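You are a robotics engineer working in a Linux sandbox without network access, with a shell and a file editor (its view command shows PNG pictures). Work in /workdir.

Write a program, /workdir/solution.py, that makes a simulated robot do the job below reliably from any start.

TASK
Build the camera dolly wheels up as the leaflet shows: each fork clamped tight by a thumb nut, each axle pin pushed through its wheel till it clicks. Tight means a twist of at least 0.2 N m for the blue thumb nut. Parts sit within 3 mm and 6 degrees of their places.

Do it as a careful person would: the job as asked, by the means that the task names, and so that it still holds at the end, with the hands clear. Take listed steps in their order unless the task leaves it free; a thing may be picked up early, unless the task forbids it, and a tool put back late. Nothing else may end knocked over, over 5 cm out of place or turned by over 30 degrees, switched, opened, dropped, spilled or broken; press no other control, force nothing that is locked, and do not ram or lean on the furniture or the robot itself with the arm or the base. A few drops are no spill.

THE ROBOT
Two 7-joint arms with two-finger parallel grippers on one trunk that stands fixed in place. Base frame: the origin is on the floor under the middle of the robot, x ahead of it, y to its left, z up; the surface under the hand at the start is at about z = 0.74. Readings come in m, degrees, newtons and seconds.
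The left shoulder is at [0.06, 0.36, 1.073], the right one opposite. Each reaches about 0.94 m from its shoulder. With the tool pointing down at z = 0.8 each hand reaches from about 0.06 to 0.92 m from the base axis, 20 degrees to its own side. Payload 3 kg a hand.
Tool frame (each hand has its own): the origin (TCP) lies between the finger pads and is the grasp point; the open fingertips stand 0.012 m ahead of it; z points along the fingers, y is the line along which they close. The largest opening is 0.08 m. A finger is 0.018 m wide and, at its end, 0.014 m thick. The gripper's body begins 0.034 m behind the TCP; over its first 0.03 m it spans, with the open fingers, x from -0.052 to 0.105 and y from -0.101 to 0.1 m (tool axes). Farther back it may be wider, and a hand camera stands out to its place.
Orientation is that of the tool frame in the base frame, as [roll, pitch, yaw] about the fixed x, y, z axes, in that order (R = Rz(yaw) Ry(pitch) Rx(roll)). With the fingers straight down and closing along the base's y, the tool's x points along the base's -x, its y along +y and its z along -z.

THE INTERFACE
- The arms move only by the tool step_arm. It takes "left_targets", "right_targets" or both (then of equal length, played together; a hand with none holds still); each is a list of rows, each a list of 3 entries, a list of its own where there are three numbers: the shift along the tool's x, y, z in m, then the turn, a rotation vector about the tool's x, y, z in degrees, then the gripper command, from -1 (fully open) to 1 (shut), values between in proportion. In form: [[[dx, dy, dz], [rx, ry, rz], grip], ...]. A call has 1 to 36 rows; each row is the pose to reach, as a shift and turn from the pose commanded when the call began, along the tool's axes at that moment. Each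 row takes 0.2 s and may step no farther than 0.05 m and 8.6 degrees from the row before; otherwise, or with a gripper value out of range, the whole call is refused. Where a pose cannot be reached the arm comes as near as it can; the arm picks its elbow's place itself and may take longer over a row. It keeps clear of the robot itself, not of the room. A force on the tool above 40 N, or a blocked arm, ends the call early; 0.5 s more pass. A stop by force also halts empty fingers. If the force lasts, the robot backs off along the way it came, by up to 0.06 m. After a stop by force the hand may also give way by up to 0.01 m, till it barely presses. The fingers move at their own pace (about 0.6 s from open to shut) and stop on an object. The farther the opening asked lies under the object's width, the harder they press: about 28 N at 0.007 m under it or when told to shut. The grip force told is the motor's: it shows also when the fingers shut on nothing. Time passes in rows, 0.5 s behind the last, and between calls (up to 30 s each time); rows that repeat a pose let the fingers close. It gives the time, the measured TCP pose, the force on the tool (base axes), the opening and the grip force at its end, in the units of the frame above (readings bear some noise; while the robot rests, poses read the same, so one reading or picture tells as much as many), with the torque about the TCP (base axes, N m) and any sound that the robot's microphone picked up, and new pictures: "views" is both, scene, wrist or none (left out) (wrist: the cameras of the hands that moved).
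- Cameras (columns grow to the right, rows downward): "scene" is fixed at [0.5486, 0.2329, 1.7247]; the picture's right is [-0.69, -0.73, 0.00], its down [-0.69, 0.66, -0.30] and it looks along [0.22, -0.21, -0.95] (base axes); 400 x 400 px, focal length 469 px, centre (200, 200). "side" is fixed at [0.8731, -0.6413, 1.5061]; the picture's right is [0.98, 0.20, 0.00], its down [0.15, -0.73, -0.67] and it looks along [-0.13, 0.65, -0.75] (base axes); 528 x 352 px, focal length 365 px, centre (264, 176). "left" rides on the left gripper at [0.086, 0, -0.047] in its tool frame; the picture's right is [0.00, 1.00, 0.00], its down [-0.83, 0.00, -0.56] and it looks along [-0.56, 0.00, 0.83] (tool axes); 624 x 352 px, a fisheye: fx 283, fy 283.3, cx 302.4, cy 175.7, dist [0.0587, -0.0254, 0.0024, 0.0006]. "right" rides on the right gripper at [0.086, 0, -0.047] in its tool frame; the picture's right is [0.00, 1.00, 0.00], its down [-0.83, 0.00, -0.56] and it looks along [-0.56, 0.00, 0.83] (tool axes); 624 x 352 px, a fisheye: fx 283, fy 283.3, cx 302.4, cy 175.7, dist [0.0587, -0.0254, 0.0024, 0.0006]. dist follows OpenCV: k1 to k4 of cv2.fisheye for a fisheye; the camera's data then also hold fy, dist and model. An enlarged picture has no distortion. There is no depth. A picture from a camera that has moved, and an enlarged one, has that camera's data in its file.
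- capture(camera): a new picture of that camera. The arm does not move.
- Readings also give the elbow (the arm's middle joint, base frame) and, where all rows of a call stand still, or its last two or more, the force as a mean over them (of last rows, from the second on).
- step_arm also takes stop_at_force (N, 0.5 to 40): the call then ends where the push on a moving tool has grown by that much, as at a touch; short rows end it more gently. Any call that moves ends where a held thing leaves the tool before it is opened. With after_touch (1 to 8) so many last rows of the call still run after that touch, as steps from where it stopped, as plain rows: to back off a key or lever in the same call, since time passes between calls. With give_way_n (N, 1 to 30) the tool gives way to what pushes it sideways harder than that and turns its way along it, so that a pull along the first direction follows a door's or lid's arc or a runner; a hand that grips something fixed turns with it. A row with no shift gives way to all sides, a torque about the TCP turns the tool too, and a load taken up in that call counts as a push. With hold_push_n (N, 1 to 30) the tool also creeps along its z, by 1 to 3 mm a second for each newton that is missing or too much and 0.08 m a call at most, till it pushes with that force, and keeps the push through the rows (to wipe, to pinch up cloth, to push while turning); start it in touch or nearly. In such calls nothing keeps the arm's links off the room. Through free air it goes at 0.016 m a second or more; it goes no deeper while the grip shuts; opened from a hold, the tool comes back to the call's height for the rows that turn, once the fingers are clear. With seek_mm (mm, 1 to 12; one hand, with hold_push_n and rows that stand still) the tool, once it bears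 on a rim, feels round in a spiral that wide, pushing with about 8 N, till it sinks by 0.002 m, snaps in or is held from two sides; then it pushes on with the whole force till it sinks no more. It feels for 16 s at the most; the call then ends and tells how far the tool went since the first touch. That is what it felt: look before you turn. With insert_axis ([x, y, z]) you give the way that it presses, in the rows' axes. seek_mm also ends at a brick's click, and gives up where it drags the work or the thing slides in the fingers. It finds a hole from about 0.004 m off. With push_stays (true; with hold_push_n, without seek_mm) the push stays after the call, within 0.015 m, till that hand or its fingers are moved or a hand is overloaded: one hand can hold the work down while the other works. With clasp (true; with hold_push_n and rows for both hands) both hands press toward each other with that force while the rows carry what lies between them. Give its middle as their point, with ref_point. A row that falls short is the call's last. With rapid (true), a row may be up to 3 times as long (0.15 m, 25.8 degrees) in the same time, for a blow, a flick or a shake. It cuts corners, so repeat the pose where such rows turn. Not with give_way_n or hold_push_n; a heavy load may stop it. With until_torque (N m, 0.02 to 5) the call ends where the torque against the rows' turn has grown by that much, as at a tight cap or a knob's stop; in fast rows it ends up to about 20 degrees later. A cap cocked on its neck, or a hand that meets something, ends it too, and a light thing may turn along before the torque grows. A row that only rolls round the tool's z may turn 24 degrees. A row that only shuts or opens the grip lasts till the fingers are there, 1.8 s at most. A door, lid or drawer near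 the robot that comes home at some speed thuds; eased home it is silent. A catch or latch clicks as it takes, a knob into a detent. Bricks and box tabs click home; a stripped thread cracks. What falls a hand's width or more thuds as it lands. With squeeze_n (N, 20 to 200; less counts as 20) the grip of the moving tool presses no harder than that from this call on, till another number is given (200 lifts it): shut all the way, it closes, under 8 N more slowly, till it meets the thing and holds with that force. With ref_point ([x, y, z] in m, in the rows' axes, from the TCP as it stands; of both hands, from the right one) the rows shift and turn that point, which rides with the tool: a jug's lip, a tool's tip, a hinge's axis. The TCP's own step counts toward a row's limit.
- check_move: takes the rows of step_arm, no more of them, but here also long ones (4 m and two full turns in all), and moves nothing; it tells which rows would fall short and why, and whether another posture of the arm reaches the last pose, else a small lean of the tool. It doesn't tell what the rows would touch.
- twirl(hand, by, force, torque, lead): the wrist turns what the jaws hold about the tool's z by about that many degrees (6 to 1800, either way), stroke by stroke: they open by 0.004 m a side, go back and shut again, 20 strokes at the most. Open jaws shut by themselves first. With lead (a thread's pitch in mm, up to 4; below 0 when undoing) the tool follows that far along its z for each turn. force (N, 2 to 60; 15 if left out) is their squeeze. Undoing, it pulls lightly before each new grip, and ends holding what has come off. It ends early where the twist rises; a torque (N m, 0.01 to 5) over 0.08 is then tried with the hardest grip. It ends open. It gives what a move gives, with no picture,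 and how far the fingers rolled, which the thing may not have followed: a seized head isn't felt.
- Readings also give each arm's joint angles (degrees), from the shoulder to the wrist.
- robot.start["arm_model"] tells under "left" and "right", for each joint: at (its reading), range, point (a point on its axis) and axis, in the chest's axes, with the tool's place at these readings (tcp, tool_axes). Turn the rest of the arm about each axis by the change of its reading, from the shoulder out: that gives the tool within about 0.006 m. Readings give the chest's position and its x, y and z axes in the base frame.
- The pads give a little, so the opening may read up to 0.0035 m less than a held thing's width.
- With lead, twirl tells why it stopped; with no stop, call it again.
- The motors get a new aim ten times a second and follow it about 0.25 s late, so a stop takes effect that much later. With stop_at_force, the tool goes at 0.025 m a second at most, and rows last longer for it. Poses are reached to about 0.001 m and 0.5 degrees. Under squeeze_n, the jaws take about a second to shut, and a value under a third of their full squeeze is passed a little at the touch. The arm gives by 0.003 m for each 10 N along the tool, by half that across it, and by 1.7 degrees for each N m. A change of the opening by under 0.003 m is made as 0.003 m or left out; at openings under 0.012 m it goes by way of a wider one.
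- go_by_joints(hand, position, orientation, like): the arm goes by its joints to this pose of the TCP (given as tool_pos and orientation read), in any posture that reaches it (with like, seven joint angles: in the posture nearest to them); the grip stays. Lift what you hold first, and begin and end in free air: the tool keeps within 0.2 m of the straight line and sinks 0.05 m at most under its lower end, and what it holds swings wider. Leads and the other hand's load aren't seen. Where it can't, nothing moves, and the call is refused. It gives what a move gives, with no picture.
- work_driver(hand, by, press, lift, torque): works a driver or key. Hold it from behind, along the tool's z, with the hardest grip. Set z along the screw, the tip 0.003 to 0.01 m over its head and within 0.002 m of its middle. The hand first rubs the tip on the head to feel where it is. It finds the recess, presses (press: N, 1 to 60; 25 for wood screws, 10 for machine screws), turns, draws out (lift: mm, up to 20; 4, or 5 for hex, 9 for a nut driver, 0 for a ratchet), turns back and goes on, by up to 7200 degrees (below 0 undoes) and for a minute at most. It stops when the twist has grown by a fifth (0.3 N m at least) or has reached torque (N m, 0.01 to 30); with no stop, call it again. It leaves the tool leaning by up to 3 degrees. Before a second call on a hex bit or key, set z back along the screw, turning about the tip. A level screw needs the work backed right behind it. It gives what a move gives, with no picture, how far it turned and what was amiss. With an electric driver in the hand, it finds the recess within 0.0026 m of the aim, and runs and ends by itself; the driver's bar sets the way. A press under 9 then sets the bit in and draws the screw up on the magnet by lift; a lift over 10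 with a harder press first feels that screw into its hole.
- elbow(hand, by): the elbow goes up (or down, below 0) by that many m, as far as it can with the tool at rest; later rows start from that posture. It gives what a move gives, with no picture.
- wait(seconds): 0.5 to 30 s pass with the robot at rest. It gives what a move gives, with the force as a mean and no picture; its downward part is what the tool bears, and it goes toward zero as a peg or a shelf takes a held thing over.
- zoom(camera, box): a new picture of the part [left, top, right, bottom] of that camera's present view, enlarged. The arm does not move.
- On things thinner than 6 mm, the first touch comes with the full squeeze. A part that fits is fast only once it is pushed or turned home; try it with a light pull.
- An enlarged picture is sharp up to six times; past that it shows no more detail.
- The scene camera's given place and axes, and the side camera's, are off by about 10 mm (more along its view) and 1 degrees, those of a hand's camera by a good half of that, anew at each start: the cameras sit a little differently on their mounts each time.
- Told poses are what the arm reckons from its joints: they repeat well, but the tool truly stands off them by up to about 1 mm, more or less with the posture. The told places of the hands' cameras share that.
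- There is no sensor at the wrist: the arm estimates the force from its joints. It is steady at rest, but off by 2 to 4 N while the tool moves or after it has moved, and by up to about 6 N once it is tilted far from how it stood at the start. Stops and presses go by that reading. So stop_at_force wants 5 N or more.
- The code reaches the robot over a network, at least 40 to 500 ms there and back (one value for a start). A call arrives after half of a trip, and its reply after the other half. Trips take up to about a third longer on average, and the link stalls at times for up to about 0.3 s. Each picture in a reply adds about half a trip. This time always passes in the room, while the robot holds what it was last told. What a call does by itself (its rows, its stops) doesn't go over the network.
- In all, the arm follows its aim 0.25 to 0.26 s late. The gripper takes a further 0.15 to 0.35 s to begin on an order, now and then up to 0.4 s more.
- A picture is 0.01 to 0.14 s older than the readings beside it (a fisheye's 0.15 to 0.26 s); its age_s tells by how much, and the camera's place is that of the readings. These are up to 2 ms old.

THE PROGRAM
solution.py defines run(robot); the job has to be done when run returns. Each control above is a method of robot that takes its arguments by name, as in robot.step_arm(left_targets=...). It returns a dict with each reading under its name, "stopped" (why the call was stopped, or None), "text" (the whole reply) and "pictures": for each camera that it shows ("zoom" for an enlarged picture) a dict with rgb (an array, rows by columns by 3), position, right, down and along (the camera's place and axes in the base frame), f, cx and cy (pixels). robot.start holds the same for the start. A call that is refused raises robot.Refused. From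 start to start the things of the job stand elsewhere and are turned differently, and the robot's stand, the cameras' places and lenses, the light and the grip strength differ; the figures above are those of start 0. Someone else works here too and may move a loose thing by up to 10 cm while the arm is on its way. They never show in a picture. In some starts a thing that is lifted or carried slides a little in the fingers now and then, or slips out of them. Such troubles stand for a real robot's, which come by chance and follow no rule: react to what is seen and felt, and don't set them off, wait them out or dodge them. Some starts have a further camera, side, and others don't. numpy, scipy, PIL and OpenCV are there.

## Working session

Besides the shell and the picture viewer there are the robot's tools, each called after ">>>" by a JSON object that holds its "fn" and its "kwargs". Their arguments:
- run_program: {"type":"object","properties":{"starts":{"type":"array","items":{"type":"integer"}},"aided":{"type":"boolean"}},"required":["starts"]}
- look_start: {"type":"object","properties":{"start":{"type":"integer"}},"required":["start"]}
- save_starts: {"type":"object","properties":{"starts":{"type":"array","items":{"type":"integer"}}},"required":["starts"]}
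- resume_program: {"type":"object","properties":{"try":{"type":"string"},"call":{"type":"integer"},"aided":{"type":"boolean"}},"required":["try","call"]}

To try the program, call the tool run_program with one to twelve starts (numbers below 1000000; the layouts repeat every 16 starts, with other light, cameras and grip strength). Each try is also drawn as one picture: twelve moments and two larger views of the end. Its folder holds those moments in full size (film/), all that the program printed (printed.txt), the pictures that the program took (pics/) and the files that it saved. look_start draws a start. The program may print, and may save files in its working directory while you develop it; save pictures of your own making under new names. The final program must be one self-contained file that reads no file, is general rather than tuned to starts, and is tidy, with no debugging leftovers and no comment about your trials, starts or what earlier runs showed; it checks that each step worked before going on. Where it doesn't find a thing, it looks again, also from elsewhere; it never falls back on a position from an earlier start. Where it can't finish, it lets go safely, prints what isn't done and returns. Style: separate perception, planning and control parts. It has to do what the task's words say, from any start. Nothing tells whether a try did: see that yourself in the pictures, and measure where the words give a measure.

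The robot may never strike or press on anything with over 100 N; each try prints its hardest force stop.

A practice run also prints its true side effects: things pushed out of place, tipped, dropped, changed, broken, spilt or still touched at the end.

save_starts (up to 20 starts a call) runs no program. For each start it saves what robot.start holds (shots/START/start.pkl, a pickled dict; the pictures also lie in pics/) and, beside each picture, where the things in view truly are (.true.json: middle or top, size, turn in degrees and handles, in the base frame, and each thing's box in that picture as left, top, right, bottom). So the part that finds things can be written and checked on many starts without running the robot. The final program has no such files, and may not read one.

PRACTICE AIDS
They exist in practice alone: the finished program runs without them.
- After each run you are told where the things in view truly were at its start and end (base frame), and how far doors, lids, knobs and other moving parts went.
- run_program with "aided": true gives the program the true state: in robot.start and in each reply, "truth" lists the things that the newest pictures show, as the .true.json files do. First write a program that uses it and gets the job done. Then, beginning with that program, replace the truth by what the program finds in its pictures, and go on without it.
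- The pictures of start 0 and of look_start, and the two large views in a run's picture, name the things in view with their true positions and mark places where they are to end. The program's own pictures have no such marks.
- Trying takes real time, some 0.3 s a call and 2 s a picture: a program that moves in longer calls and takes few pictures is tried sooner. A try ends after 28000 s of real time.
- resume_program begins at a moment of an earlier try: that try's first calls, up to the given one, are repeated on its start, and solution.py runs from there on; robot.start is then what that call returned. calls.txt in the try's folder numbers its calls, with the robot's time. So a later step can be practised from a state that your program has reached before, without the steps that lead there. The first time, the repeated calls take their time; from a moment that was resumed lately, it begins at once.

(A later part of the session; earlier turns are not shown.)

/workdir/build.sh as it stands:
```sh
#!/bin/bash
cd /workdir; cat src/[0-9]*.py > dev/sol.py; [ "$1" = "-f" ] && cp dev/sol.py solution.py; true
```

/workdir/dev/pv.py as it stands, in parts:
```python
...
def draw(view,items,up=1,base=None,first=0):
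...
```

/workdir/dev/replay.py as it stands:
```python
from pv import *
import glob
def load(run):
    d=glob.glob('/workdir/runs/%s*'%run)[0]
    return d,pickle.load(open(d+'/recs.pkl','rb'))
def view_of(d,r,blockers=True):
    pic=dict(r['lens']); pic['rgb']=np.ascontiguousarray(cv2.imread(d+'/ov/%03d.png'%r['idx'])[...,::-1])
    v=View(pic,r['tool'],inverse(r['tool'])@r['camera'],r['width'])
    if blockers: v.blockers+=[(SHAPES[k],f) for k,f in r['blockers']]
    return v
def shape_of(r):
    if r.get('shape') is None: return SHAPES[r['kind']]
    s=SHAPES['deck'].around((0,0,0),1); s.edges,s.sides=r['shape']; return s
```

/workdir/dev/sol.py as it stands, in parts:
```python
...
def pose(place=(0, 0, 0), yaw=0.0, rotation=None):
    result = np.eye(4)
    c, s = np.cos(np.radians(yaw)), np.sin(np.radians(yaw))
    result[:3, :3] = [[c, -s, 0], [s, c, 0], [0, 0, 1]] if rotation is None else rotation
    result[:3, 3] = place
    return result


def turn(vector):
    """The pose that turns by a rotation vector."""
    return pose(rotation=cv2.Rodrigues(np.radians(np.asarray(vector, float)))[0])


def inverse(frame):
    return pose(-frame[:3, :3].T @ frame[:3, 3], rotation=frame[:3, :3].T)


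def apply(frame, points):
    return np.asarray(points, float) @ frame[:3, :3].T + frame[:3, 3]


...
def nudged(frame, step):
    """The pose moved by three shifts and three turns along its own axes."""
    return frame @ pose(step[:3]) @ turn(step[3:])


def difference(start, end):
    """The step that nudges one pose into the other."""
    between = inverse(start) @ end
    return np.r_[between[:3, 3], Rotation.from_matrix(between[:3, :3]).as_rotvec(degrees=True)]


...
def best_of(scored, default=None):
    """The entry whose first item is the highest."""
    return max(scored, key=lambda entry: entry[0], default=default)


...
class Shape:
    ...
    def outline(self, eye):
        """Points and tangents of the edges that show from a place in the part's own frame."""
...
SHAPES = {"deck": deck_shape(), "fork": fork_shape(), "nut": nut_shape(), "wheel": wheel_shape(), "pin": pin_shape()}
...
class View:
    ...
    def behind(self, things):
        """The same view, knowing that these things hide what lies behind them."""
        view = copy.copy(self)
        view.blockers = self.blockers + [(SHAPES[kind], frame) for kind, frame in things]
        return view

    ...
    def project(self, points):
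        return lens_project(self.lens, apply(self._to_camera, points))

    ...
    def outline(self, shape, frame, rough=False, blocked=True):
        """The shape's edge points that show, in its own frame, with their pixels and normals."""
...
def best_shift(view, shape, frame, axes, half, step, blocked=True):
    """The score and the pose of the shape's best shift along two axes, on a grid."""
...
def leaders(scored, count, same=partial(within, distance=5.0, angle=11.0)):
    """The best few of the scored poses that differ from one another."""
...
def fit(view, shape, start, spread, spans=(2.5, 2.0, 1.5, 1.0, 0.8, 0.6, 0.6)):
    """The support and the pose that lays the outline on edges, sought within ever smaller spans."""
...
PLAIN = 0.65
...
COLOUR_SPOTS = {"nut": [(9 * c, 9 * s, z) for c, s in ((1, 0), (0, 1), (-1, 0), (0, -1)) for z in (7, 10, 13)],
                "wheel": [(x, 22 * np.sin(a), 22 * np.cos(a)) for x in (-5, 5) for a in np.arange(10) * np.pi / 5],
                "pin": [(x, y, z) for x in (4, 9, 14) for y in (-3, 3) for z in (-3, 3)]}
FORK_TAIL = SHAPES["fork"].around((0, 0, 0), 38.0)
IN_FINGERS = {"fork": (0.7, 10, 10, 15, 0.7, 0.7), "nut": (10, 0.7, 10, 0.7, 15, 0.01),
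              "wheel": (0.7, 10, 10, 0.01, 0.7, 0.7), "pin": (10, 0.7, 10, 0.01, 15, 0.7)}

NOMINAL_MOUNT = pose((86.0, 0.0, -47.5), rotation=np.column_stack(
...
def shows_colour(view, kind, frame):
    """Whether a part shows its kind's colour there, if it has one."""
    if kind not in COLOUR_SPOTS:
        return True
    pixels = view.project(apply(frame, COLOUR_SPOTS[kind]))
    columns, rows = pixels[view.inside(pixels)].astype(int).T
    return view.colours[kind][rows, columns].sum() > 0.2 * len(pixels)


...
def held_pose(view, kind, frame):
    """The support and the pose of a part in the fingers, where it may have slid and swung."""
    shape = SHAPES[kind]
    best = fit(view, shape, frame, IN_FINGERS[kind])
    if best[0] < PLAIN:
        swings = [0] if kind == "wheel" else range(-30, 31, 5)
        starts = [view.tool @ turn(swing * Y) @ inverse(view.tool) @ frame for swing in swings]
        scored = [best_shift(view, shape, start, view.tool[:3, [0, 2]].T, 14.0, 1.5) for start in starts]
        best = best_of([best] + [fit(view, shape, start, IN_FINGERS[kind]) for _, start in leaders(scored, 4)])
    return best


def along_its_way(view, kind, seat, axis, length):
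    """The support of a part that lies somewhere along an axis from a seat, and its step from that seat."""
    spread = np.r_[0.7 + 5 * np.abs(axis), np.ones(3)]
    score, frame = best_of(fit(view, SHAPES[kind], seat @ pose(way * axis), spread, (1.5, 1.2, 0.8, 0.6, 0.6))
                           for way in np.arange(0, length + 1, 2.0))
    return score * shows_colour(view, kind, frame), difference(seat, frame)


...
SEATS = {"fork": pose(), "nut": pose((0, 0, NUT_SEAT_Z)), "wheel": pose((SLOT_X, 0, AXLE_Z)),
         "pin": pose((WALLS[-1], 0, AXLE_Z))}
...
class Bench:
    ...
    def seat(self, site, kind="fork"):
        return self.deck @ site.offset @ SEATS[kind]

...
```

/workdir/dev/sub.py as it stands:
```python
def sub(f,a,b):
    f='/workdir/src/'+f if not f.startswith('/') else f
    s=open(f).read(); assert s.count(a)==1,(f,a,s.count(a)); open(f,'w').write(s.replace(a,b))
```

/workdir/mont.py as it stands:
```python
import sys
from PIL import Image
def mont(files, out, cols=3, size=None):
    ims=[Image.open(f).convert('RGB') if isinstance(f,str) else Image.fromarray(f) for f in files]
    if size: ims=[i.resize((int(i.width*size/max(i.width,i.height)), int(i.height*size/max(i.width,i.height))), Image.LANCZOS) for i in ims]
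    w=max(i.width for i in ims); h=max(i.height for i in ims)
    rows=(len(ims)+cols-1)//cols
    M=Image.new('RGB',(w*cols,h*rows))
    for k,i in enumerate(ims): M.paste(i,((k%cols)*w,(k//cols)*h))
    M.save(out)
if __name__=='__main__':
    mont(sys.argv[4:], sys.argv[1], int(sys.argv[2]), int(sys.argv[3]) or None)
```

```bash
cd /workdir && cat > dev/e1.py <<'EOF'
from sub import sub
# held pose
sub('25_find.py','''IN_FINGERS = {"fork": (0.7, 10, 10, 15, 0.7, 0.7), "nut": (10, 0.7, 10, 0.7, 15, 0.01),
              "wheel": (0.7, 10, 10, 0.01, 0.7, 0.7), "pin": (10, 0.7, 10, 0.01, 15, 0.7)}
''','''
# How far a held part may stray from where it was gripped: by its weight alone, and in any way that the pads allow.
SAGGING = {"fork": (0.7, 2, 10, 15, 0.7, 0.7), "nut": (0.12, 0.7, 10, 0.7, 5, 0.01),
           "wheel": (0.7, 0.15, 10, 0.01, 0.7, 0.7), "pin": (0.12, 0.7, 10, 0.01, 15, 0.7)}
SLIDING = {"fork": (0.7, 10, 10, 15, 0.7, 0.7), "nut": (10, 0.7, 10, 0.7, 15, 0.01),
           "wheel": (0.7, 10, 10, 0.01, 0.7, 0.7), "pin": (10, 0.7, 10, 0.01, 15, 0.7)}
''')
sub('25_find.py','''    best = fit(view, shape, frame, IN_FINGERS[kind])
    if best[0] < PLAIN:
        swings = [0] if kind == "wheel" else range(-30, 31, 5)
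        starts = [view.tool @ turn(swing * Y) @ inverse(view.tool) @ frame for swing in swings]
        scored = [best_shift(view, shape, start, view.tool[:3, [0, 2]].T, 14.0, 1.5) for start in starts]
        best = best_of([best] + [fit(view, shape, start, IN_FINGERS[kind]) for _, start in leaders(scored, 4)])
    return best
''','''    sagged, starts = fit(view, shape, frame, SAGGING[kind]), [frame]
    if sagged[0] < PLAIN + 0.1:
        swings = [0] if kind == "wheel" else range(-30, 31, 5)
        swung = [view.tool @ turn(swing * Y) @ inverse(view.tool) @ frame for swing in swings]
        scored = [best_shift(view, shape, start, view.tool[:3, [0, 2]].T, 14.0, 1.5) for start in swung]
        starts += [start for _, start in leaders(scored, 4)]
    slid = best_of(fit(view, shape, start, SLIDING[kind]) for start in starts)
    return slid if slid[0] > sagged[0] + 0.12 else sagged
''')
sub('25_find.py','''    return view.colours[kind][rows, columns].sum() > 0.2 * len(pixels)
''','''    glaring = view.rgb[rows, columns].min(-1) >= GLARE
    return view.colours[kind][rows, columns].sum() > 0.2 * (len(pixels) - glaring.sum())
''')
sub('25_find.py','''FORK_TAIL =''','''GLARE = 200
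FORK_TAIL =''')
EOF
cd dev && python e1.py && cd .. && ./build.sh && cat > dev/t_held.py <<'EOF'
from replay import *
import sol as S
for run in ('017_start32','017_start35','017_start36','017_start45'):
    d,recs=load(run)
    for r in recs:
        if r['name']=='held_pose':
            v=view_of(d,r); k=r['kind']; f=r['args'][0]
            a=fit(v,SHAPES[k],f,SAGGING[k]); b=r['result']; c=held_pose(v,k,f)
            print(run[-2:],r['idx'],k,'sag %.2f'%a[0],difference(f,a[1]),'old %.2f'%b[0],difference(f,b[1]),'SLID' if not np.allclose(c[1],a[1]) else '', '%.2f'%c[0])
        if r['name']=='along_its_way' and r['result'][0]<.5:
            v=view_of(d,r); print('    along',r['idx'],r['kind'],r['result'],along_its_way(v,r['kind'],*r['args']))
EOF
cd dev && python t_held.py
```

```text
32 23 fork sag 0.78 [-0.04  0.07  0.02  0.65 -0.03 -0.05] old 0.78 [-0.04  0.07  0.02  0.65 -0.03 -0.05]  0.78
32 26 fork sag 0.70 [ 0.26  0.05 -0.26  0.27  0.44 -0.07] old 0.70 [ 0.26  0.05 -0.26  0.27  0.43 -0.07]  0.70
32 29 fork sag 0.81 [ 0.01 -0.22 -0.46 -0.24  0.02 -0.05] old 0.81 [ 0.01 -0.23 -0.46 -0.25  0.02 -0.05]  0.81
32 34 fork sag 0.76 [-0.19  0.33 -0.46 -0.8  -0.59 -0.2 ] old 0.76 [-0.19  0.34 -0.45 -0.8  -0.59 -0.2 ]  0.76
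32 37 nut sag 0.75 [ 0.   -0.47  0.22  0.15 -0.19 -0.  ] old 0.84 [ 2.05 -0.42 -0.68  0.23 -1.26 -0.  ]  0.75
32 44 nut sag 0.74 [ 0.   -0.45 -0.28  0.19 -0.17 -0.  ] old 0.82 [ 2.62 -0.4  -1.44  0.2  -1.45 -0.  ]  0.74
32 48 nut sag 0.75 [ 0.   -0.04 -0.04 -0.05  0.77 -0.  ] old 0.83 [ 2.14 -0.17 -1.05 -0.02 -0.13  0.  ]  0.75
32 53 nut sag 0.66 [ 0.   -0.04 -0.43  0.01  0.23 -0.  ] old 0.78 [ 3.47 -0.15 -2.17  0.11 -1.44 -0.  ]  0.66
32 57 wheel sag 0.94 [ 0.24 -0.   -1.31 -0.    0.06 -0.12] old 0.95 [ 0.23 -0.11 -1.38 -0.    0.08 -0.12]  0.94
32 60 wheel sag 0.90 [-0.01 -0.   -1.48  0.    0.12  0.05] old 0.86 [-0.05 -0.44 -1.66  0.    0.19  0.09]  0.90
32 63 wheel sag 0.87 [-0.43 -0.01 -1.59 -0.   -0.01  0.23] old 0.88 [-0.49  0.63 -1.32 -0.   -0.12  0.12]  0.87
32 66 wheel sag 0.75 [-0.28 -0.   -0.56 -0.   -0.06 -0.  ] old 0.79 [-0.22 -0.72 -0.87 -0.   -0.22 -0.03]  0.75
32 69 pin sag 0.78 [ 0.01  0.43 -0.35 -0.   -2.54 -0.13] old 0.85 [-1.61  0.47 -0.96 -0.   -0.14 -0.15]  0.78
    along 70 wheel (np.float64(0.0), array([-15.81,   0.08,  -0.01,   0.  ,  -0.  ,   0.03])) (np.float64(0.0), array([-15.81,   0.08,  -0.01,   0.  ,  -0.  ,   0.03]))
32 74 pin sag 0.86 [ 0.    0.49 -0.97 -0.   -0.36 -0.22] old 0.90 [-1.15  0.42 -1.48  0.    0.58 -0.36]  0.86
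    along 75 wheel (np.float64(0.0), array([-5.44, -0.03, -0.01, -0.  ,  0.01, -0.01])) (np.float64(0.0), array([-5.44, -0.03, -0.01, -0.  ,  0.01, -0.01]))
32 79 pin sag 0.76 [ 0.01 -0.02 -0.62  0.   -1.56  0.01] old 0.78 [-2.38  0.09 -1.77 -0.    1.41  0.25]  0.76
    along 80 wheel (np.float64(0.0), array([-2.02, -0.22, -0.06, -0.  ,  0.03, -0.1 ])) (np.float64(0.0), array([-2.02, -0.22, -0.06, -0.  ,  0.03, -0.1 ]))
32 84 pin sag 0.83 [-0.   -0.09 -0.05  0.   -0.1  -0.01] old 0.88 [-1.92  0.06 -1.31 -0.    0.94  0.1 ]  0.83
    along 85 wheel (np.float64(0.0), array([-5.18,  0.03, -0.02,  0.  ,  0.01,  0.01])) (np.float64(0.0), array([-5.18,  0.03, -0.02,  0.  ,  0.01,  0.01]))
35 17 fork sag 0.80 [-0.26  0.13 -0.06 -0.74 -0.11 -0.01] old 0.80 [-0.26  0.13 -0.06 -0.74 -0.11 -0.01]  0.80
35 20 fork sag 0.75 [-0.01  0.72  0.02  0.53 -0.04 -0.41] old 0.75 [-0.01  0.73  0.02  0.53 -0.04 -0.41]  0.75
35 25 fork sag 0.80 [ 0.04  0.54 -0.2   0.21 -0.06 -0.44] old 0.80 [ 0.04  0.54 -0.21  0.21 -0.05 -0.44]  0.80
35 28 fork sag 0.83 [-0.29  0.22  0.54 -1.04 -0.05  0.08] old 0.83 [-0.29  0.22  0.54 -1.04 -0.05  0.08]  0.83
35 31 nut sag 0.76 [ 0.   -0.23 -0.37  0.1   0.28  0.  ] old 0.78 [ 1.3  -0.25 -1.06  0.07 -0.22  0.  ]  0.76
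    along 32 nut (np.float64(0.0), array([-0.15, -0.03,  6.1 ,  0.02, -0.09, -0.  ])) (np.float64(0.0), array([-0.15, -0.03,  6.1 ,  0.02, -0.09, -0.  ]))
    along 34 nut (np.float64(0.0), array([-0.22,  0.05, -0.87,  0.02, -0.11, -0.  ])) (np.float64(0.0), array([-0.22,  0.05, -0.87,  0.02, -0.11, -0.  ]))
35 37 nut sag 0.66 [-0.01 -0.11 -0.55  0.05  0.89 -0.  ] old 0.83 [ 3.4   0.06 -2.31 -0.04 -0.67 -0.  ] SLID 0.84
35 44 nut sag 0.70 [-0.    0.01 -0.25  0.02  0.68 -0.  ] old 0.80 [ 2.55  0.06 -1.59 -0.03 -0.16 -0.  ]  0.70
35 51 nut sag 0.82 [ 0.   -0.19  0.99 -0.01  0.2  -0.  ] old 0.83 [-0.24 -0.21  1.11  0.    0.35 -0.  ]  0.82
    along 52 nut (np.float64(0.0), array([ 0.08,  0.08,  6.09, -0.13,  0.  ,  0.  ])) (np.float64(0.0), array([ 0.08,  0.08,  6.09, -0.13,  0.  ,  0.  ]))
35 56 wheel sag 0.39 [-0.15 -0.   -1.55  0.   -0.09  0.04] old 0.88 [ 0.14 -1.8  -5.69  0.   -0.04 -0.11] SLID 0.88
35 59 wheel sag 0.90 [ 0.28  0.   -1.65  0.   -0.22 -0.19] old 0.90 [ 0.29 -0.3  -1.75 -0.   -0.3  -0.23]  0.90
35 64 wheel sag 0.93 [-0.26 -0.01 -0.84 -0.   -0.08  0.03] old 0.94 [-0.2  -0.34 -1.06 -0.   -0.07  0.05]  0.93
35 67 wheel sag 0.82 [-0.02  0.01 -0.33 -0.   -0.3  -0.07] old 0.87 [-0.09  0.58 -0.    0.   -0.28 -0.12]  0.82
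35 72 wheel sag 0.86 [-0.02 -0.01  0.68 -0.   -0.3   0.07] old 0.86 [-0.01 -0.22  0.82  0.   -0.25  0.05]  0.86
35 75 pin sag 0.85 [-0.    0.05 -0.51  0.   -0.03 -0.1 ] old 0.90 [-2.25  0.01 -1.63 -0.    0.38 -0.1 ]  0.85
    along 76 wheel (np.float64(0.0), array([-0.35, -0.09, -0.04, -0.  ,  0.02, -0.05])) (np.float64(0.0), array([-0.35, -0.09, -0.04, -0.  ,  0.02, -0.05]))
35 80 pin sag 0.92 [-0.    0.24 -0.45 -0.    0.13 -0.24] old 0.90 [-0.62  0.18 -0.85  0.    0.46 -0.28]  0.92
    along 81 wheel (np.float64(0.0), array([ 0.26,  0.16, -0.05,  0.  ,  0.03,  0.08])) (np.float64(0.0), array([ 0.26,  0.16, -0.05,  0.  ,  0.03,  0.08]))
35 85 pin sag 0.87 [-0.    0.27  0.12  0.   -0.2  -0.23] old 0.92 [-1.41  0.16 -0.68  0.    0.42 -0.42]  0.87
    along 86 wheel (np.float64(0.0), array([ 0.1 ,  0.19, -0.03,  0.  ,  0.03,  0.09])) (np.float64(0.0), array([ 0.1 ,  0.19, -0.03,  0.  ,  0.03,  0.09]))
35 90 pin sag 0.86 [-0.01  0.3  -1.36  0.    0.14 -0.04] old 0.88 [-1.34  0.22 -2.26 -0.    0.92 -0.14]  0.86
    along 91 wheel (np.float64(0.0), array([-0.09,  0.14, -0.08,  0.  ,  0.03,  0.06])) (np.float64(0.0), array([-0.09,  0.14, -0.08,  0.  ,  0.03,  0.06]))
36 20 fork sag 0.77 [-0.11 -0.47 -0.37  0.5   0.07  0.01] old 0.77 [-0.11 -0.47 -0.37  0.5   0.07  0.01]  0.77
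36 23 fork sag 0.68 [-0.03  0.67  0.22  0.73  0.16 -0.06] old 0.68 [-0.03  0.68  0.21  0.74  0.17 -0.06]  0.68
36 28 fork sag 0.78 [-0.12 -1.49  0.39  0.62  0.09  0.29] old 0.78 [-0.11 -1.52  0.41  0.6   0.09  0.3 ]  0.78
36 35 fork sag 0.63 [ 0.08  0.61 -0.05  0.48 -0.11  0.21] old 0.63 [ 0.08  0.62 -0.06  0.48 -0.1   0.21]  0.63
36 38 nut sag 0.69 [-0.    0.04  1.28 -0.1  -0.19 -0.  ] old 0.70 [ 1.31  0.07  0.68 -0.09 -0.75  0.  ]  0.69
    along 39 nut (np.float64(0.0), array([-0.22, -0.12,  6.17,  0.01, -0.01, -0.  ])) (np.float64(0.7424142384297819), array([-0.22, -0.12,  6.17,  0.01, -0.01, -0.  ]))
    along 41 nut (np.float64(0.0), array([-0.21, -0.11, -0.51,  0.03, -0.29, -0.  ])) (np.float64(0.6454822819979201), array([-0.21, -0.11, -0.51,  0.03, -0.29, -0.  ]))
36 44 nut sag 0.73 [ 0.01  0.05 -0.55 -0.1  -0.16 -0.  ] old 0.72 [ 0.82  0.05 -0.97 -0.1  -0.49 -0.  ]  0.73
    along 45 nut (np.float64(0.0), array([ 0.  ,  0.  ,  6.27, -0.13, -0.01, -0.  ])) (np.float64(0.612910213796409), array([ 0.  ,  0.  ,  6.27, -0.13, -0.01, -0.  ]))
36 49 nut sag 0.65 [ 0.01  0.09 -0.76 -0.06 -0.48 -0.  ] old 0.75 [ 2.75  0.15 -2.1  -0.13 -1.79  0.  ]  0.65
36 53 nut sag 0.64 [ 0.01  0.08 -1.09 -0.02 -0.32 -0.  ] old 0.76 [ 2.95  0.18 -2.52  0.01 -1.73  0.  ] SLID 0.76
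    along 54 nut (np.float64(0.0), array([ 0.  ,  0.03,  0.15, -0.02,  0.  ,  0.  ])) (np.float64(0.0), array([ 0.  ,  0.03,  0.15, -0.02,  0.  ,  0.  ]))
    along 55 nut (np.float64(0.13506427079468344), array([-0.12,  0.04,  9.03, -0.03, -0.04,  0.  ])) (np.float64(0.13506427079468536), array([-0.12,  0.04,  9.03, -0.03, -0.04,  0.  ]))
    along 56 nut (np.float64(0.0), array([-0.22,  0.  ,  1.79, -0.01, -0.12,  0.  ])) (np.float64(0.0), array([-0.22,  0.  ,  1.79, -0.01, -0.12,  0.  ]))
    along 57 nut (np.float64(0.0), array([ 0.35,  0.01,  8.5 , -0.  ,  0.15,  0.  ])) (np.float64(0.0), array([ 0.35,  0.01,  8.5 , -0.  ,  0.15,  0.  ]))
36 66 nut sag 0.66 [ 0.01  0.14  1.66 -0.09  0.14  0.  ] old 0.74 [ 2.17  0.2   0.6  -0.19 -0.62 -0.  ]  0.66
36 70 wheel sag 0.77 [-0.26  0.01 -0.72  0.    0.15  0.17] old 0.78 [-0.26  0.22 -0.58  0.    0.18  0.19]  0.77
36 73 wheel sag 0.89 [-0.07  0.   -0.8   0.    0.33  0.22] old 0.88 [-0.1   1.2  -0.25  0.    0.23  0.17]  0.89
36 76 wheel sag 0.85 [ 0.12  0.   -1.52  0.   -0.15 -0.1 ] old 0.85 [ 0.12 -0.   -1.52  0.   -0.15 -0.1 ]  0.85
36 79 wheel sag 0.50 [ 0.03 -0.   -0.8   0.    0.07  0.  ] old 0.85 [-0.16 -2.33 -1.91  0.    0.19  0.14] SLID 0.85
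36 82 pin sag 0.64 [-0.    0.03  0.66 -0.   -0.46 -0.09] old 0.74 [-2.84 -0.05 -1.21  0.    1.05 -0.17]  0.64
    along 83 wheel (np.float64(0.0), array([-6.14,  0.07, -0.01,  0.  ,  0.01,  0.03])) (np.float64(0.0), array([-6.14,  0.07, -0.01,  0.  ,  0.01,  0.03]))
36 87 pin sag 0.75 [-0.01  0.1  -1.12  0.    0.14  0.01] old 0.74 [-1.41  0.03 -1.89  0.    1.04 -0.1 ]  0.75
    along 88 wheel (np.float64(0.0), array([-1.59,  0.08, -0.06,  0.  ,  0.04,  0.04])) (np.float64(0.0), array([-1.59,  0.08, -0.06,  0.  ,  0.04,  0.04]))
36 92 pin sag 0.91 [-0.   -0.06 -0.65  0.   -0.37 -0.01] old 0.87 [-1.67 -0.08 -1.57 -0.    0.32  0.03]  0.91
    along 93 wheel (np.float64(0.0), array([-1.64, -0.07,  0.  , -0.  ,  0.01, -0.03])) (np.float64(0.0), array([-1.64, -0.07,  0.  , -0.  ,  0.01, -0.03]))
36 97 pin sag 0.73 [ 0.   -0.3  -0.18  0.   -2.31  0.26] old 0.78 [-2.26 -0.27 -1.16  0.    0.41  0.34]  0.73
    along 98 wheel (np.float64(0.0), array([-4.85, -0.03,  0.04, -0.  , -0.02, -0.01])) (np.float64(0.0), array([-4.85, -0.03,  0.04, -0.  , -0.02, -0.01]))
45 16 fork sag 0.80 [-0.11  0.25 -1.31 -0.49 -0.21 -0.42] old 0.80 [-0.11  0.26 -1.31 -0.49 -0.21 -0.42]  0.80
45 19 fork sag 0.79 [-0.13 -0.27 -0.36  0.86 -0.21  0.  ] old 0.79 [-0.13 -0.27 -0.36  0.86 -0.21  0.  ]  0.79
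45 24 fork sag 0.82 [-0.24 -0.82 -0.35 -0.58  0.11  0.16] old 0.82 [-0.25 -0.83 -0.35 -0.58  0.11  0.16]  0.82
45 27 fork sag 0.74 [ 0.14 -0.55  0.2  -0.89  0.28  0.16] old 0.74 [ 0.14 -0.56  0.19 -0.89  0.28  0.16]  0.74
45 30 nut sag 0.69 [-0.    0.22 -0.52 -0.12  0.39 -0.  ] old 0.71 [ 0.75  0.23 -0.85 -0.14 -0.06 -0.  ]  0.69
45 34 nut sag 0.70 [ 0.01  0.21 -1.28 -0.15 -0.17 -0.  ] old 0.78 [ 1.89  0.35 -2.28 -0.08 -0.69 -0.  ]  0.70
45 38 nut sag 0.70 [-0.   -0.22 -1.06  0.12  0.29 -0.  ] old 0.74 [ 1.92 -0.22 -2.06  0.1  -0.3   0.  ]  0.70
45 42 nut sag 0.74 [-0.   -0.2  -0.31  0.05  0.87 -0.  ] old 0.81 [ 2.04 -0.18 -1.38  0.03  0.25  0.  ]  0.74
45 46 wheel sag 0.60 [-0.05  0.01 -0.7  -0.   -0.06 -0.05] old 0.70 [ 0.05  1.33 -0.67 -0.   -0.21 -0.11] SLID 0.93
45 49 wheel sag 0.88 [ 0.2   0.01 -1.18  0.    0.08  0.03] old 0.90 [ 0.2   1.28 -0.72  0.    0.09  0.01]  0.88
45 52 wheel sag 0.64 [-0.26  0.   -1.4   0.    0.1   0.13] old 0.71 [-0.29  0.46 -1.17  0.    0.1   0.12]  0.64
45 63 wheel sag 0.81 [-0.07  0.02  1.12 -0.    0.01 -0.08] old 0.90 [-0.05  1.28  0.47  0.    0.07 -0.13]  0.81
45 66 pin sag 0.88 [-0.    0.19 -0.19 -0.   -1.47 -0.12] old 0.92 [-1.58  0.24 -0.99 -0.   -0.23 -0.03]  0.88
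    along 67 wheel (np.float64(0.0), array([-4.18,  0.02, -0.02, -0.  ,  0.01,  0.  ])) (np.float64(0.0), array([-4.18,  0.02, -0.02, -0.  ,  0.01,  0.  ]))
45 71 pin sag 0.87 [ 0.01 -0.65 -0.02  0.    0.49  0.57] old 0.89 [-1.33 -0.68 -0.95 -0.    1.31  0.51]  0.87
    along 72 wheel (np.float64(0.0), array([-4.45,  0.14,  0.02,  0.  , -0.02,  0.05])) (np.float64(0.0), array([-4.45,  0.14,  0.02,  0.  , -0.02,  0.05]))
45 76 pin sag 0.82 [-0.01 -0.55 -0.57 -0.    0.61  0.21] old 0.86 [-1.55 -0.47 -1.36 -0.    1.21  0.37]  0.82
    along 77 wheel (np.float64(0.0), array([-6.8 , -0.03, -0.03, -0.  ,  0.  , -0.02])) (np.float64(0.0), array([-6.8 , -0.03, -0.03, -0.  ,  0.  , -0.02]))
45 81 pin sag 0.95 [-0.    0.39 -0.26  0.   -0.12 -0.31] old 0.93 [-1.28  0.34 -0.96  0.    0.42 -0.44]  0.95
    along 82 wheel (np.float64(0.0), array([-0.74, -0.25,  0.03, -0.  , -0.01, -0.09])) (np.float64(0.0), array([-0.74, -0.25,  0.03, -0.  , -0.01, -0.09]))
```

```bash
cd /workdir && python mont.py m1.png 3 420 runs/017_start32/ov/070.jpg runs/017_start35/ov/076.jpg runs/017_start45/ov/077.jpg runs/017_start35/ov/032.png runs/017_start36/ov/054.png runs/017_start36/ov/056.png
```

```text
(no output)
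```

View /workdir/m1.png

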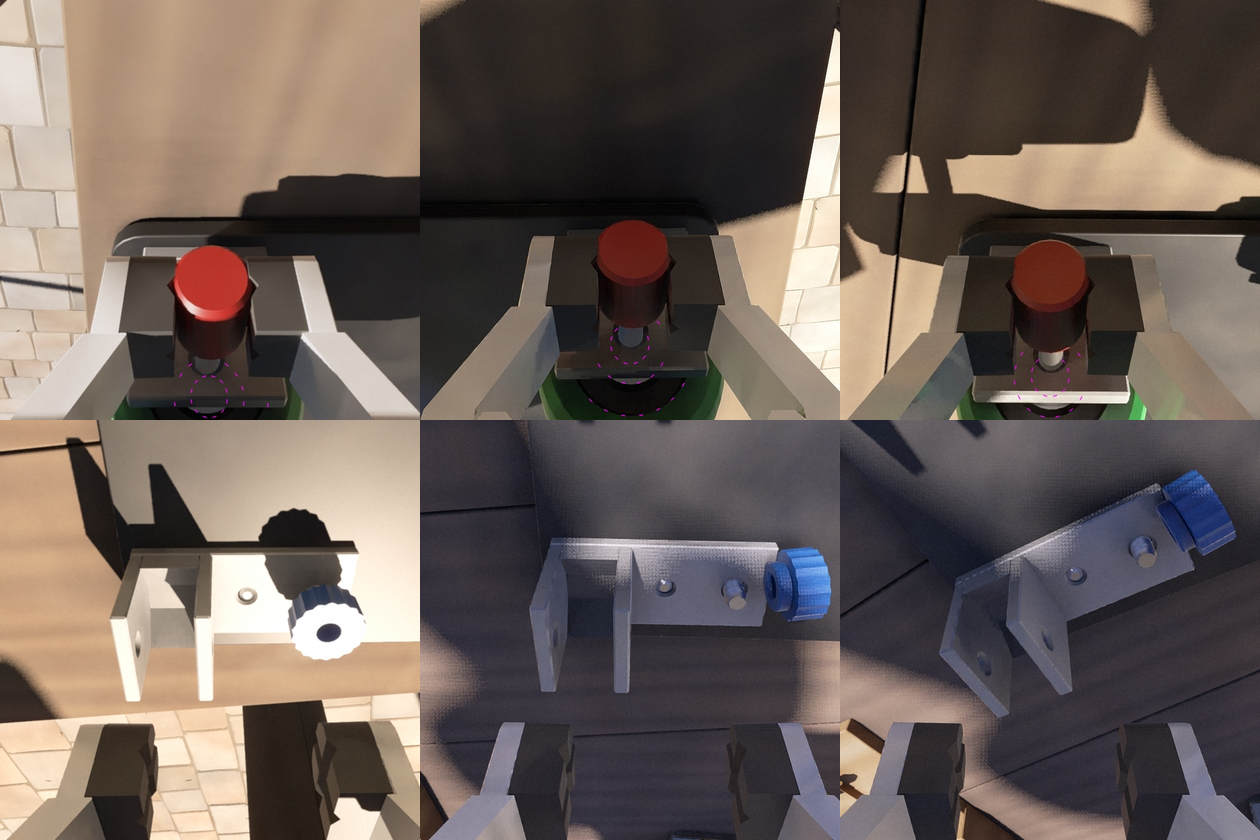

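```bash
cd /workdir/dev && cat > t_pd.py <<'EOF'
from replay import *
import sol as S
ims=[]
for run in ('017_start32','017_start35','017_start36','017_start45'):
    d,recs=load(run)
    for r in recs:
        if r['name']=='along_its_way' and r['kind']=='wheel' and r['args'][2]==24:
            v=view_of(d,r); seat=r['args'][0]@inverse(SEATS['wheel'])
            res=along_its_way(v.behind([('wheel',r['args'][0])]),'fork',seat,-X,24)
            alls=[fit(v.behind([('wheel',r['args'][0])]),SHAPES['fork'],seat@pose(-w*X),np.r_[5.7,.7,.7,1,1,1],(1.5,1.2,.8,.6,.6)) for w in range(0,25,4)]
            print(run[-2:],r['idx'],'%.2f'%res[0],res[1],len(v.outline(SHAPES['fork'],seat)[0]),' '.join('%.2f@%.1f'%(s,difference(seat,f)[0]) for s,f in alls))
            ims.append(cv2.resize(draw(v,[(SHAPES['fork'],nudged(seat,res[1]))]),(400,400)))
        if r['name']=='along_its_way' and r['kind']=='nut' and r['result'][0]==0:
            v=view_of(d,r); f=nudged(r['args'][0],r['result'][1])
            for spots in (COLOUR_SPOTS['nut'],[(11*np.cos(a),11*np.sin(a),z) for a in np.arange(8)*np.pi/4 for z in (5,8,11)]):
                px=v.project(apply(f,spots)).astype(int)
                print('   nut',r['idx'],''.join('C' if v.colours['nut'][y,x] else 'g' if v.rgb[y,x].min()>=200 else '.' for x,y in px),[tuple(v.rgb[y,x].tolist()) for x,y in px if not v.colours['nut'][y,x] and v.rgb[y,x].min()<200][:6])
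cv2.imwrite('../m1.png',np.vstack([np.hstack(ims[i:i+4]) for i in (0,4,8)])[...,::-1])
EOF
python t_pd.py
```

```text
32 70 0.60 [ 0.68 -0.14  0.07  0.1  -0.2  -0.37] 34 0.60@0.7 0.00@-4.8 0.00@-8.0 0.00@-12.0 0.00@-16.0 0.00@-20.0 0.00@-24.0
32 75 0.74 [-0.25  0.   -0.01 -0.15  0.04 -0.11] 33 0.74@-0.3 0.00@-4.6 0.00@-8.0 0.00@-12.0 0.00@-16.0 0.00@-20.0 0.00@-24.0
32 80 0.63 [-0.45 -0.1  -0.01  0.06  0.08 -0.27] 28 0.63@-0.4 0.00@-2.9 0.00@-8.0 0.00@-12.0 0.00@-16.0 0.00@-20.0 0.00@-24.0
32 85 0.74 [ 0.26 -0.03  0.01  0.06  0.03 -0.06] 36 0.74@0.3 0.00@-4.9 0.00@-8.0 0.00@-12.0 0.00@-16.0 0.00@-20.0 0.00@-24.0
   nut 32 .gg..gggg..g [(89, 89, 105), (65, 64, 81), (185, 180, 185), (45, 55, 74), (59, 63, 81)]
   nut 32 ...ggg.gg.ggggg......... [(115, 108, 114), (111, 107, 113), (116, 111, 118), (75, 71, 87), (79, 74, 91), (69, 69, 81)]
   nut 34 ggg.ggggg..g [(63, 60, 82), (45, 53, 72), (63, 66, 83)]
   nut 34 ...ggg.gg.ggggg...CC.... [(94, 90, 99), (106, 103, 112), (126, 122, 127), (69, 65, 83), (91, 85, 99), (127, 119, 120)]
   nut 52 .gg..gggg..g [(81, 82, 96), (56, 50, 66), (115, 110, 119), (49, 59, 79), (57, 63, 81)]
   nut 52 ...ggg.gg.ggggg......CC. [(117, 109, 112), (106, 100, 105), (108, 102, 109), (64, 58, 74), (65, 59, 75), (65, 66, 80)]
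35 76 0.55 [-0.21 -0.05  0.02  0.13  0.02 -0.1 ] 46 0.55@-0.2 0.00@-4.1 0.00@-8.0 0.00@-12.0 0.00@-16.0 0.00@-20.0 0.00@-24.0
35 81 0.82 [ 0.03  0.11 -0.04 -0.05  0.17  0.31] 41 0.82@0.0 0.00@-4.2 0.00@-8.0 0.00@-12.0 0.00@-16.0 0.00@-20.0 0.00@-24.0
35 86 0.45 [ 0.25 -0.03  0.02  0.01 -0.02 -0.1 ] 40 0.45@0.2 0.00@-4.6 0.00@-8.0 0.00@-12.0 0.00@-16.0 0.00@-20.0 0.00@-24.0
35 91 0.79 [ 0.41  0.07 -0.01 -0.11  0.02  0.09] 52 0.79@0.4 0.00@-4.3 0.00@-8.0 0.00@-12.0 0.00@-16.0 0.00@-20.0 0.00@-24.0
   nut 39 .gg..ggggCCg [(78, 84, 104), (58, 62, 93), (73, 79, 101)]
   nut 39 ...ggg..g.ggggg.C.CCCCCC [(108, 110, 124), (110, 115, 129), (108, 113, 128), (68, 73, 101), (121, 127, 142), (196, 201, 210)]
   nut 41 .gg..ggggCCg [(108, 110, 122), (56, 62, 90), (124, 128, 142)]
   nut 41 ...ggg.gg.ggggg...CCC... [(88, 94, 107), (93, 98, 115), (95, 100, 116), (63, 68, 94), (65, 71, 93), (86, 89, 107)]
   nut 45 .gg..g.ggCC. [(60, 67, 86), (38, 42, 63), (40, 45, 67), (197, 202, 207), (199, 207, 212)]
   nut 45 ...ggg..g.gggggCCCCCCCCC [(82, 85, 97), (71, 76, 88), (75, 80, 91), (42, 47, 68), (166, 171, 178), (78, 82, 97)]
   nut 54 ...........C [(97, 95, 112), (93, 94, 112), (93, 93, 111), (102, 101, 122), (102, 103, 119), (42, 40, 44)]
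   nut 54 .............C.......... [(95, 94, 113), (98, 96, 116), (97, 95, 115), (98, 97, 117), (100, 99, 121), (101, 100, 122)]
   nut 56 ............ [(88, 86, 103), (87, 85, 103), (92, 91, 109), (89, 89, 106), (41, 41, 54), (37, 35, 40)]
   nut 56 ........................ [(90, 87, 107), (87, 85, 105), (89, 88, 107), (96, 95, 114), (94, 92, 110), (92, 87, 103)]
   nut 57 ggg.gggggggg [(180, 169, 176)]
   nut 57 gggggg..gggg.CCggggggggg [(101, 90, 94), (122, 114, 111), (129, 148, 198)]
36 83 0.39 [ 0.44  0.07  0.06 -0.13 -0.23  0.15] 29 0.39@0.4 0.00@-3.5 0.00@-8.0 0.00@-12.0 0.00@-16.0 0.00@-20.0 0.00@-24.0
36 88 0.66 [ 0.73 -0.05  0.    0.23 -0.01 -0.  ] 41 0.66@0.7 0.00@-5.2 0.00@-8.0 0.00@-12.0 0.00@-16.0 0.00@-20.0 0.00@-24.0
36 93 0.63 [-0.24 -0.12 -0.02  0.37  0.06 -0.1 ] 35 0.63@-0.2 0.00@-3.7 0.00@-8.0 0.00@-12.0 0.00@-16.0 0.00@-20.0 0.00@-24.0
36 98 0.52 [ 0.82  0.02  0.09 -0.08 -0.28  0.03] 29 0.52@0.8 0.00@-4.1 0.00@-8.0 0.00@-12.0 0.00@-16.0 0.00@-20.0 0.00@-24.0
45 67 0.74 [ 1.03  0.06  0.07 -0.14 -0.25  0.13] 41 0.74@1.0 0.00@-4.8 0.00@-8.0 0.00@-12.0 0.00@-16.0 0.00@-20.0 0.00@-24.0
45 72 0.46 [-1.27 -0.13 -0.02  0.11  0.06 -0.32] 27 0.41@-0.7 0.00@-3.7 0.00@-8.0 0.00@-12.0 0.00@-16.0 0.00@-20.0 0.00@-24.0
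45 77 0.67 [-1.14 -0.03 -0.02  0.15  0.07 -0.03] 36 0.67@-1.0 0.00@-3.4 0.00@-8.0 0.00@-12.0 0.00@-16.0 0.00@-20.0 0.00@-24.0
45 82 0.34 [ 0.17  0.04  0.02 -0.11 -0.01  0.08] 40 0.34@0.2 0.00@-5.2 0.00@-8.0 0.00@-12.0 0.00@-16.0 0.00@-20.0 0.00@-24.0
```

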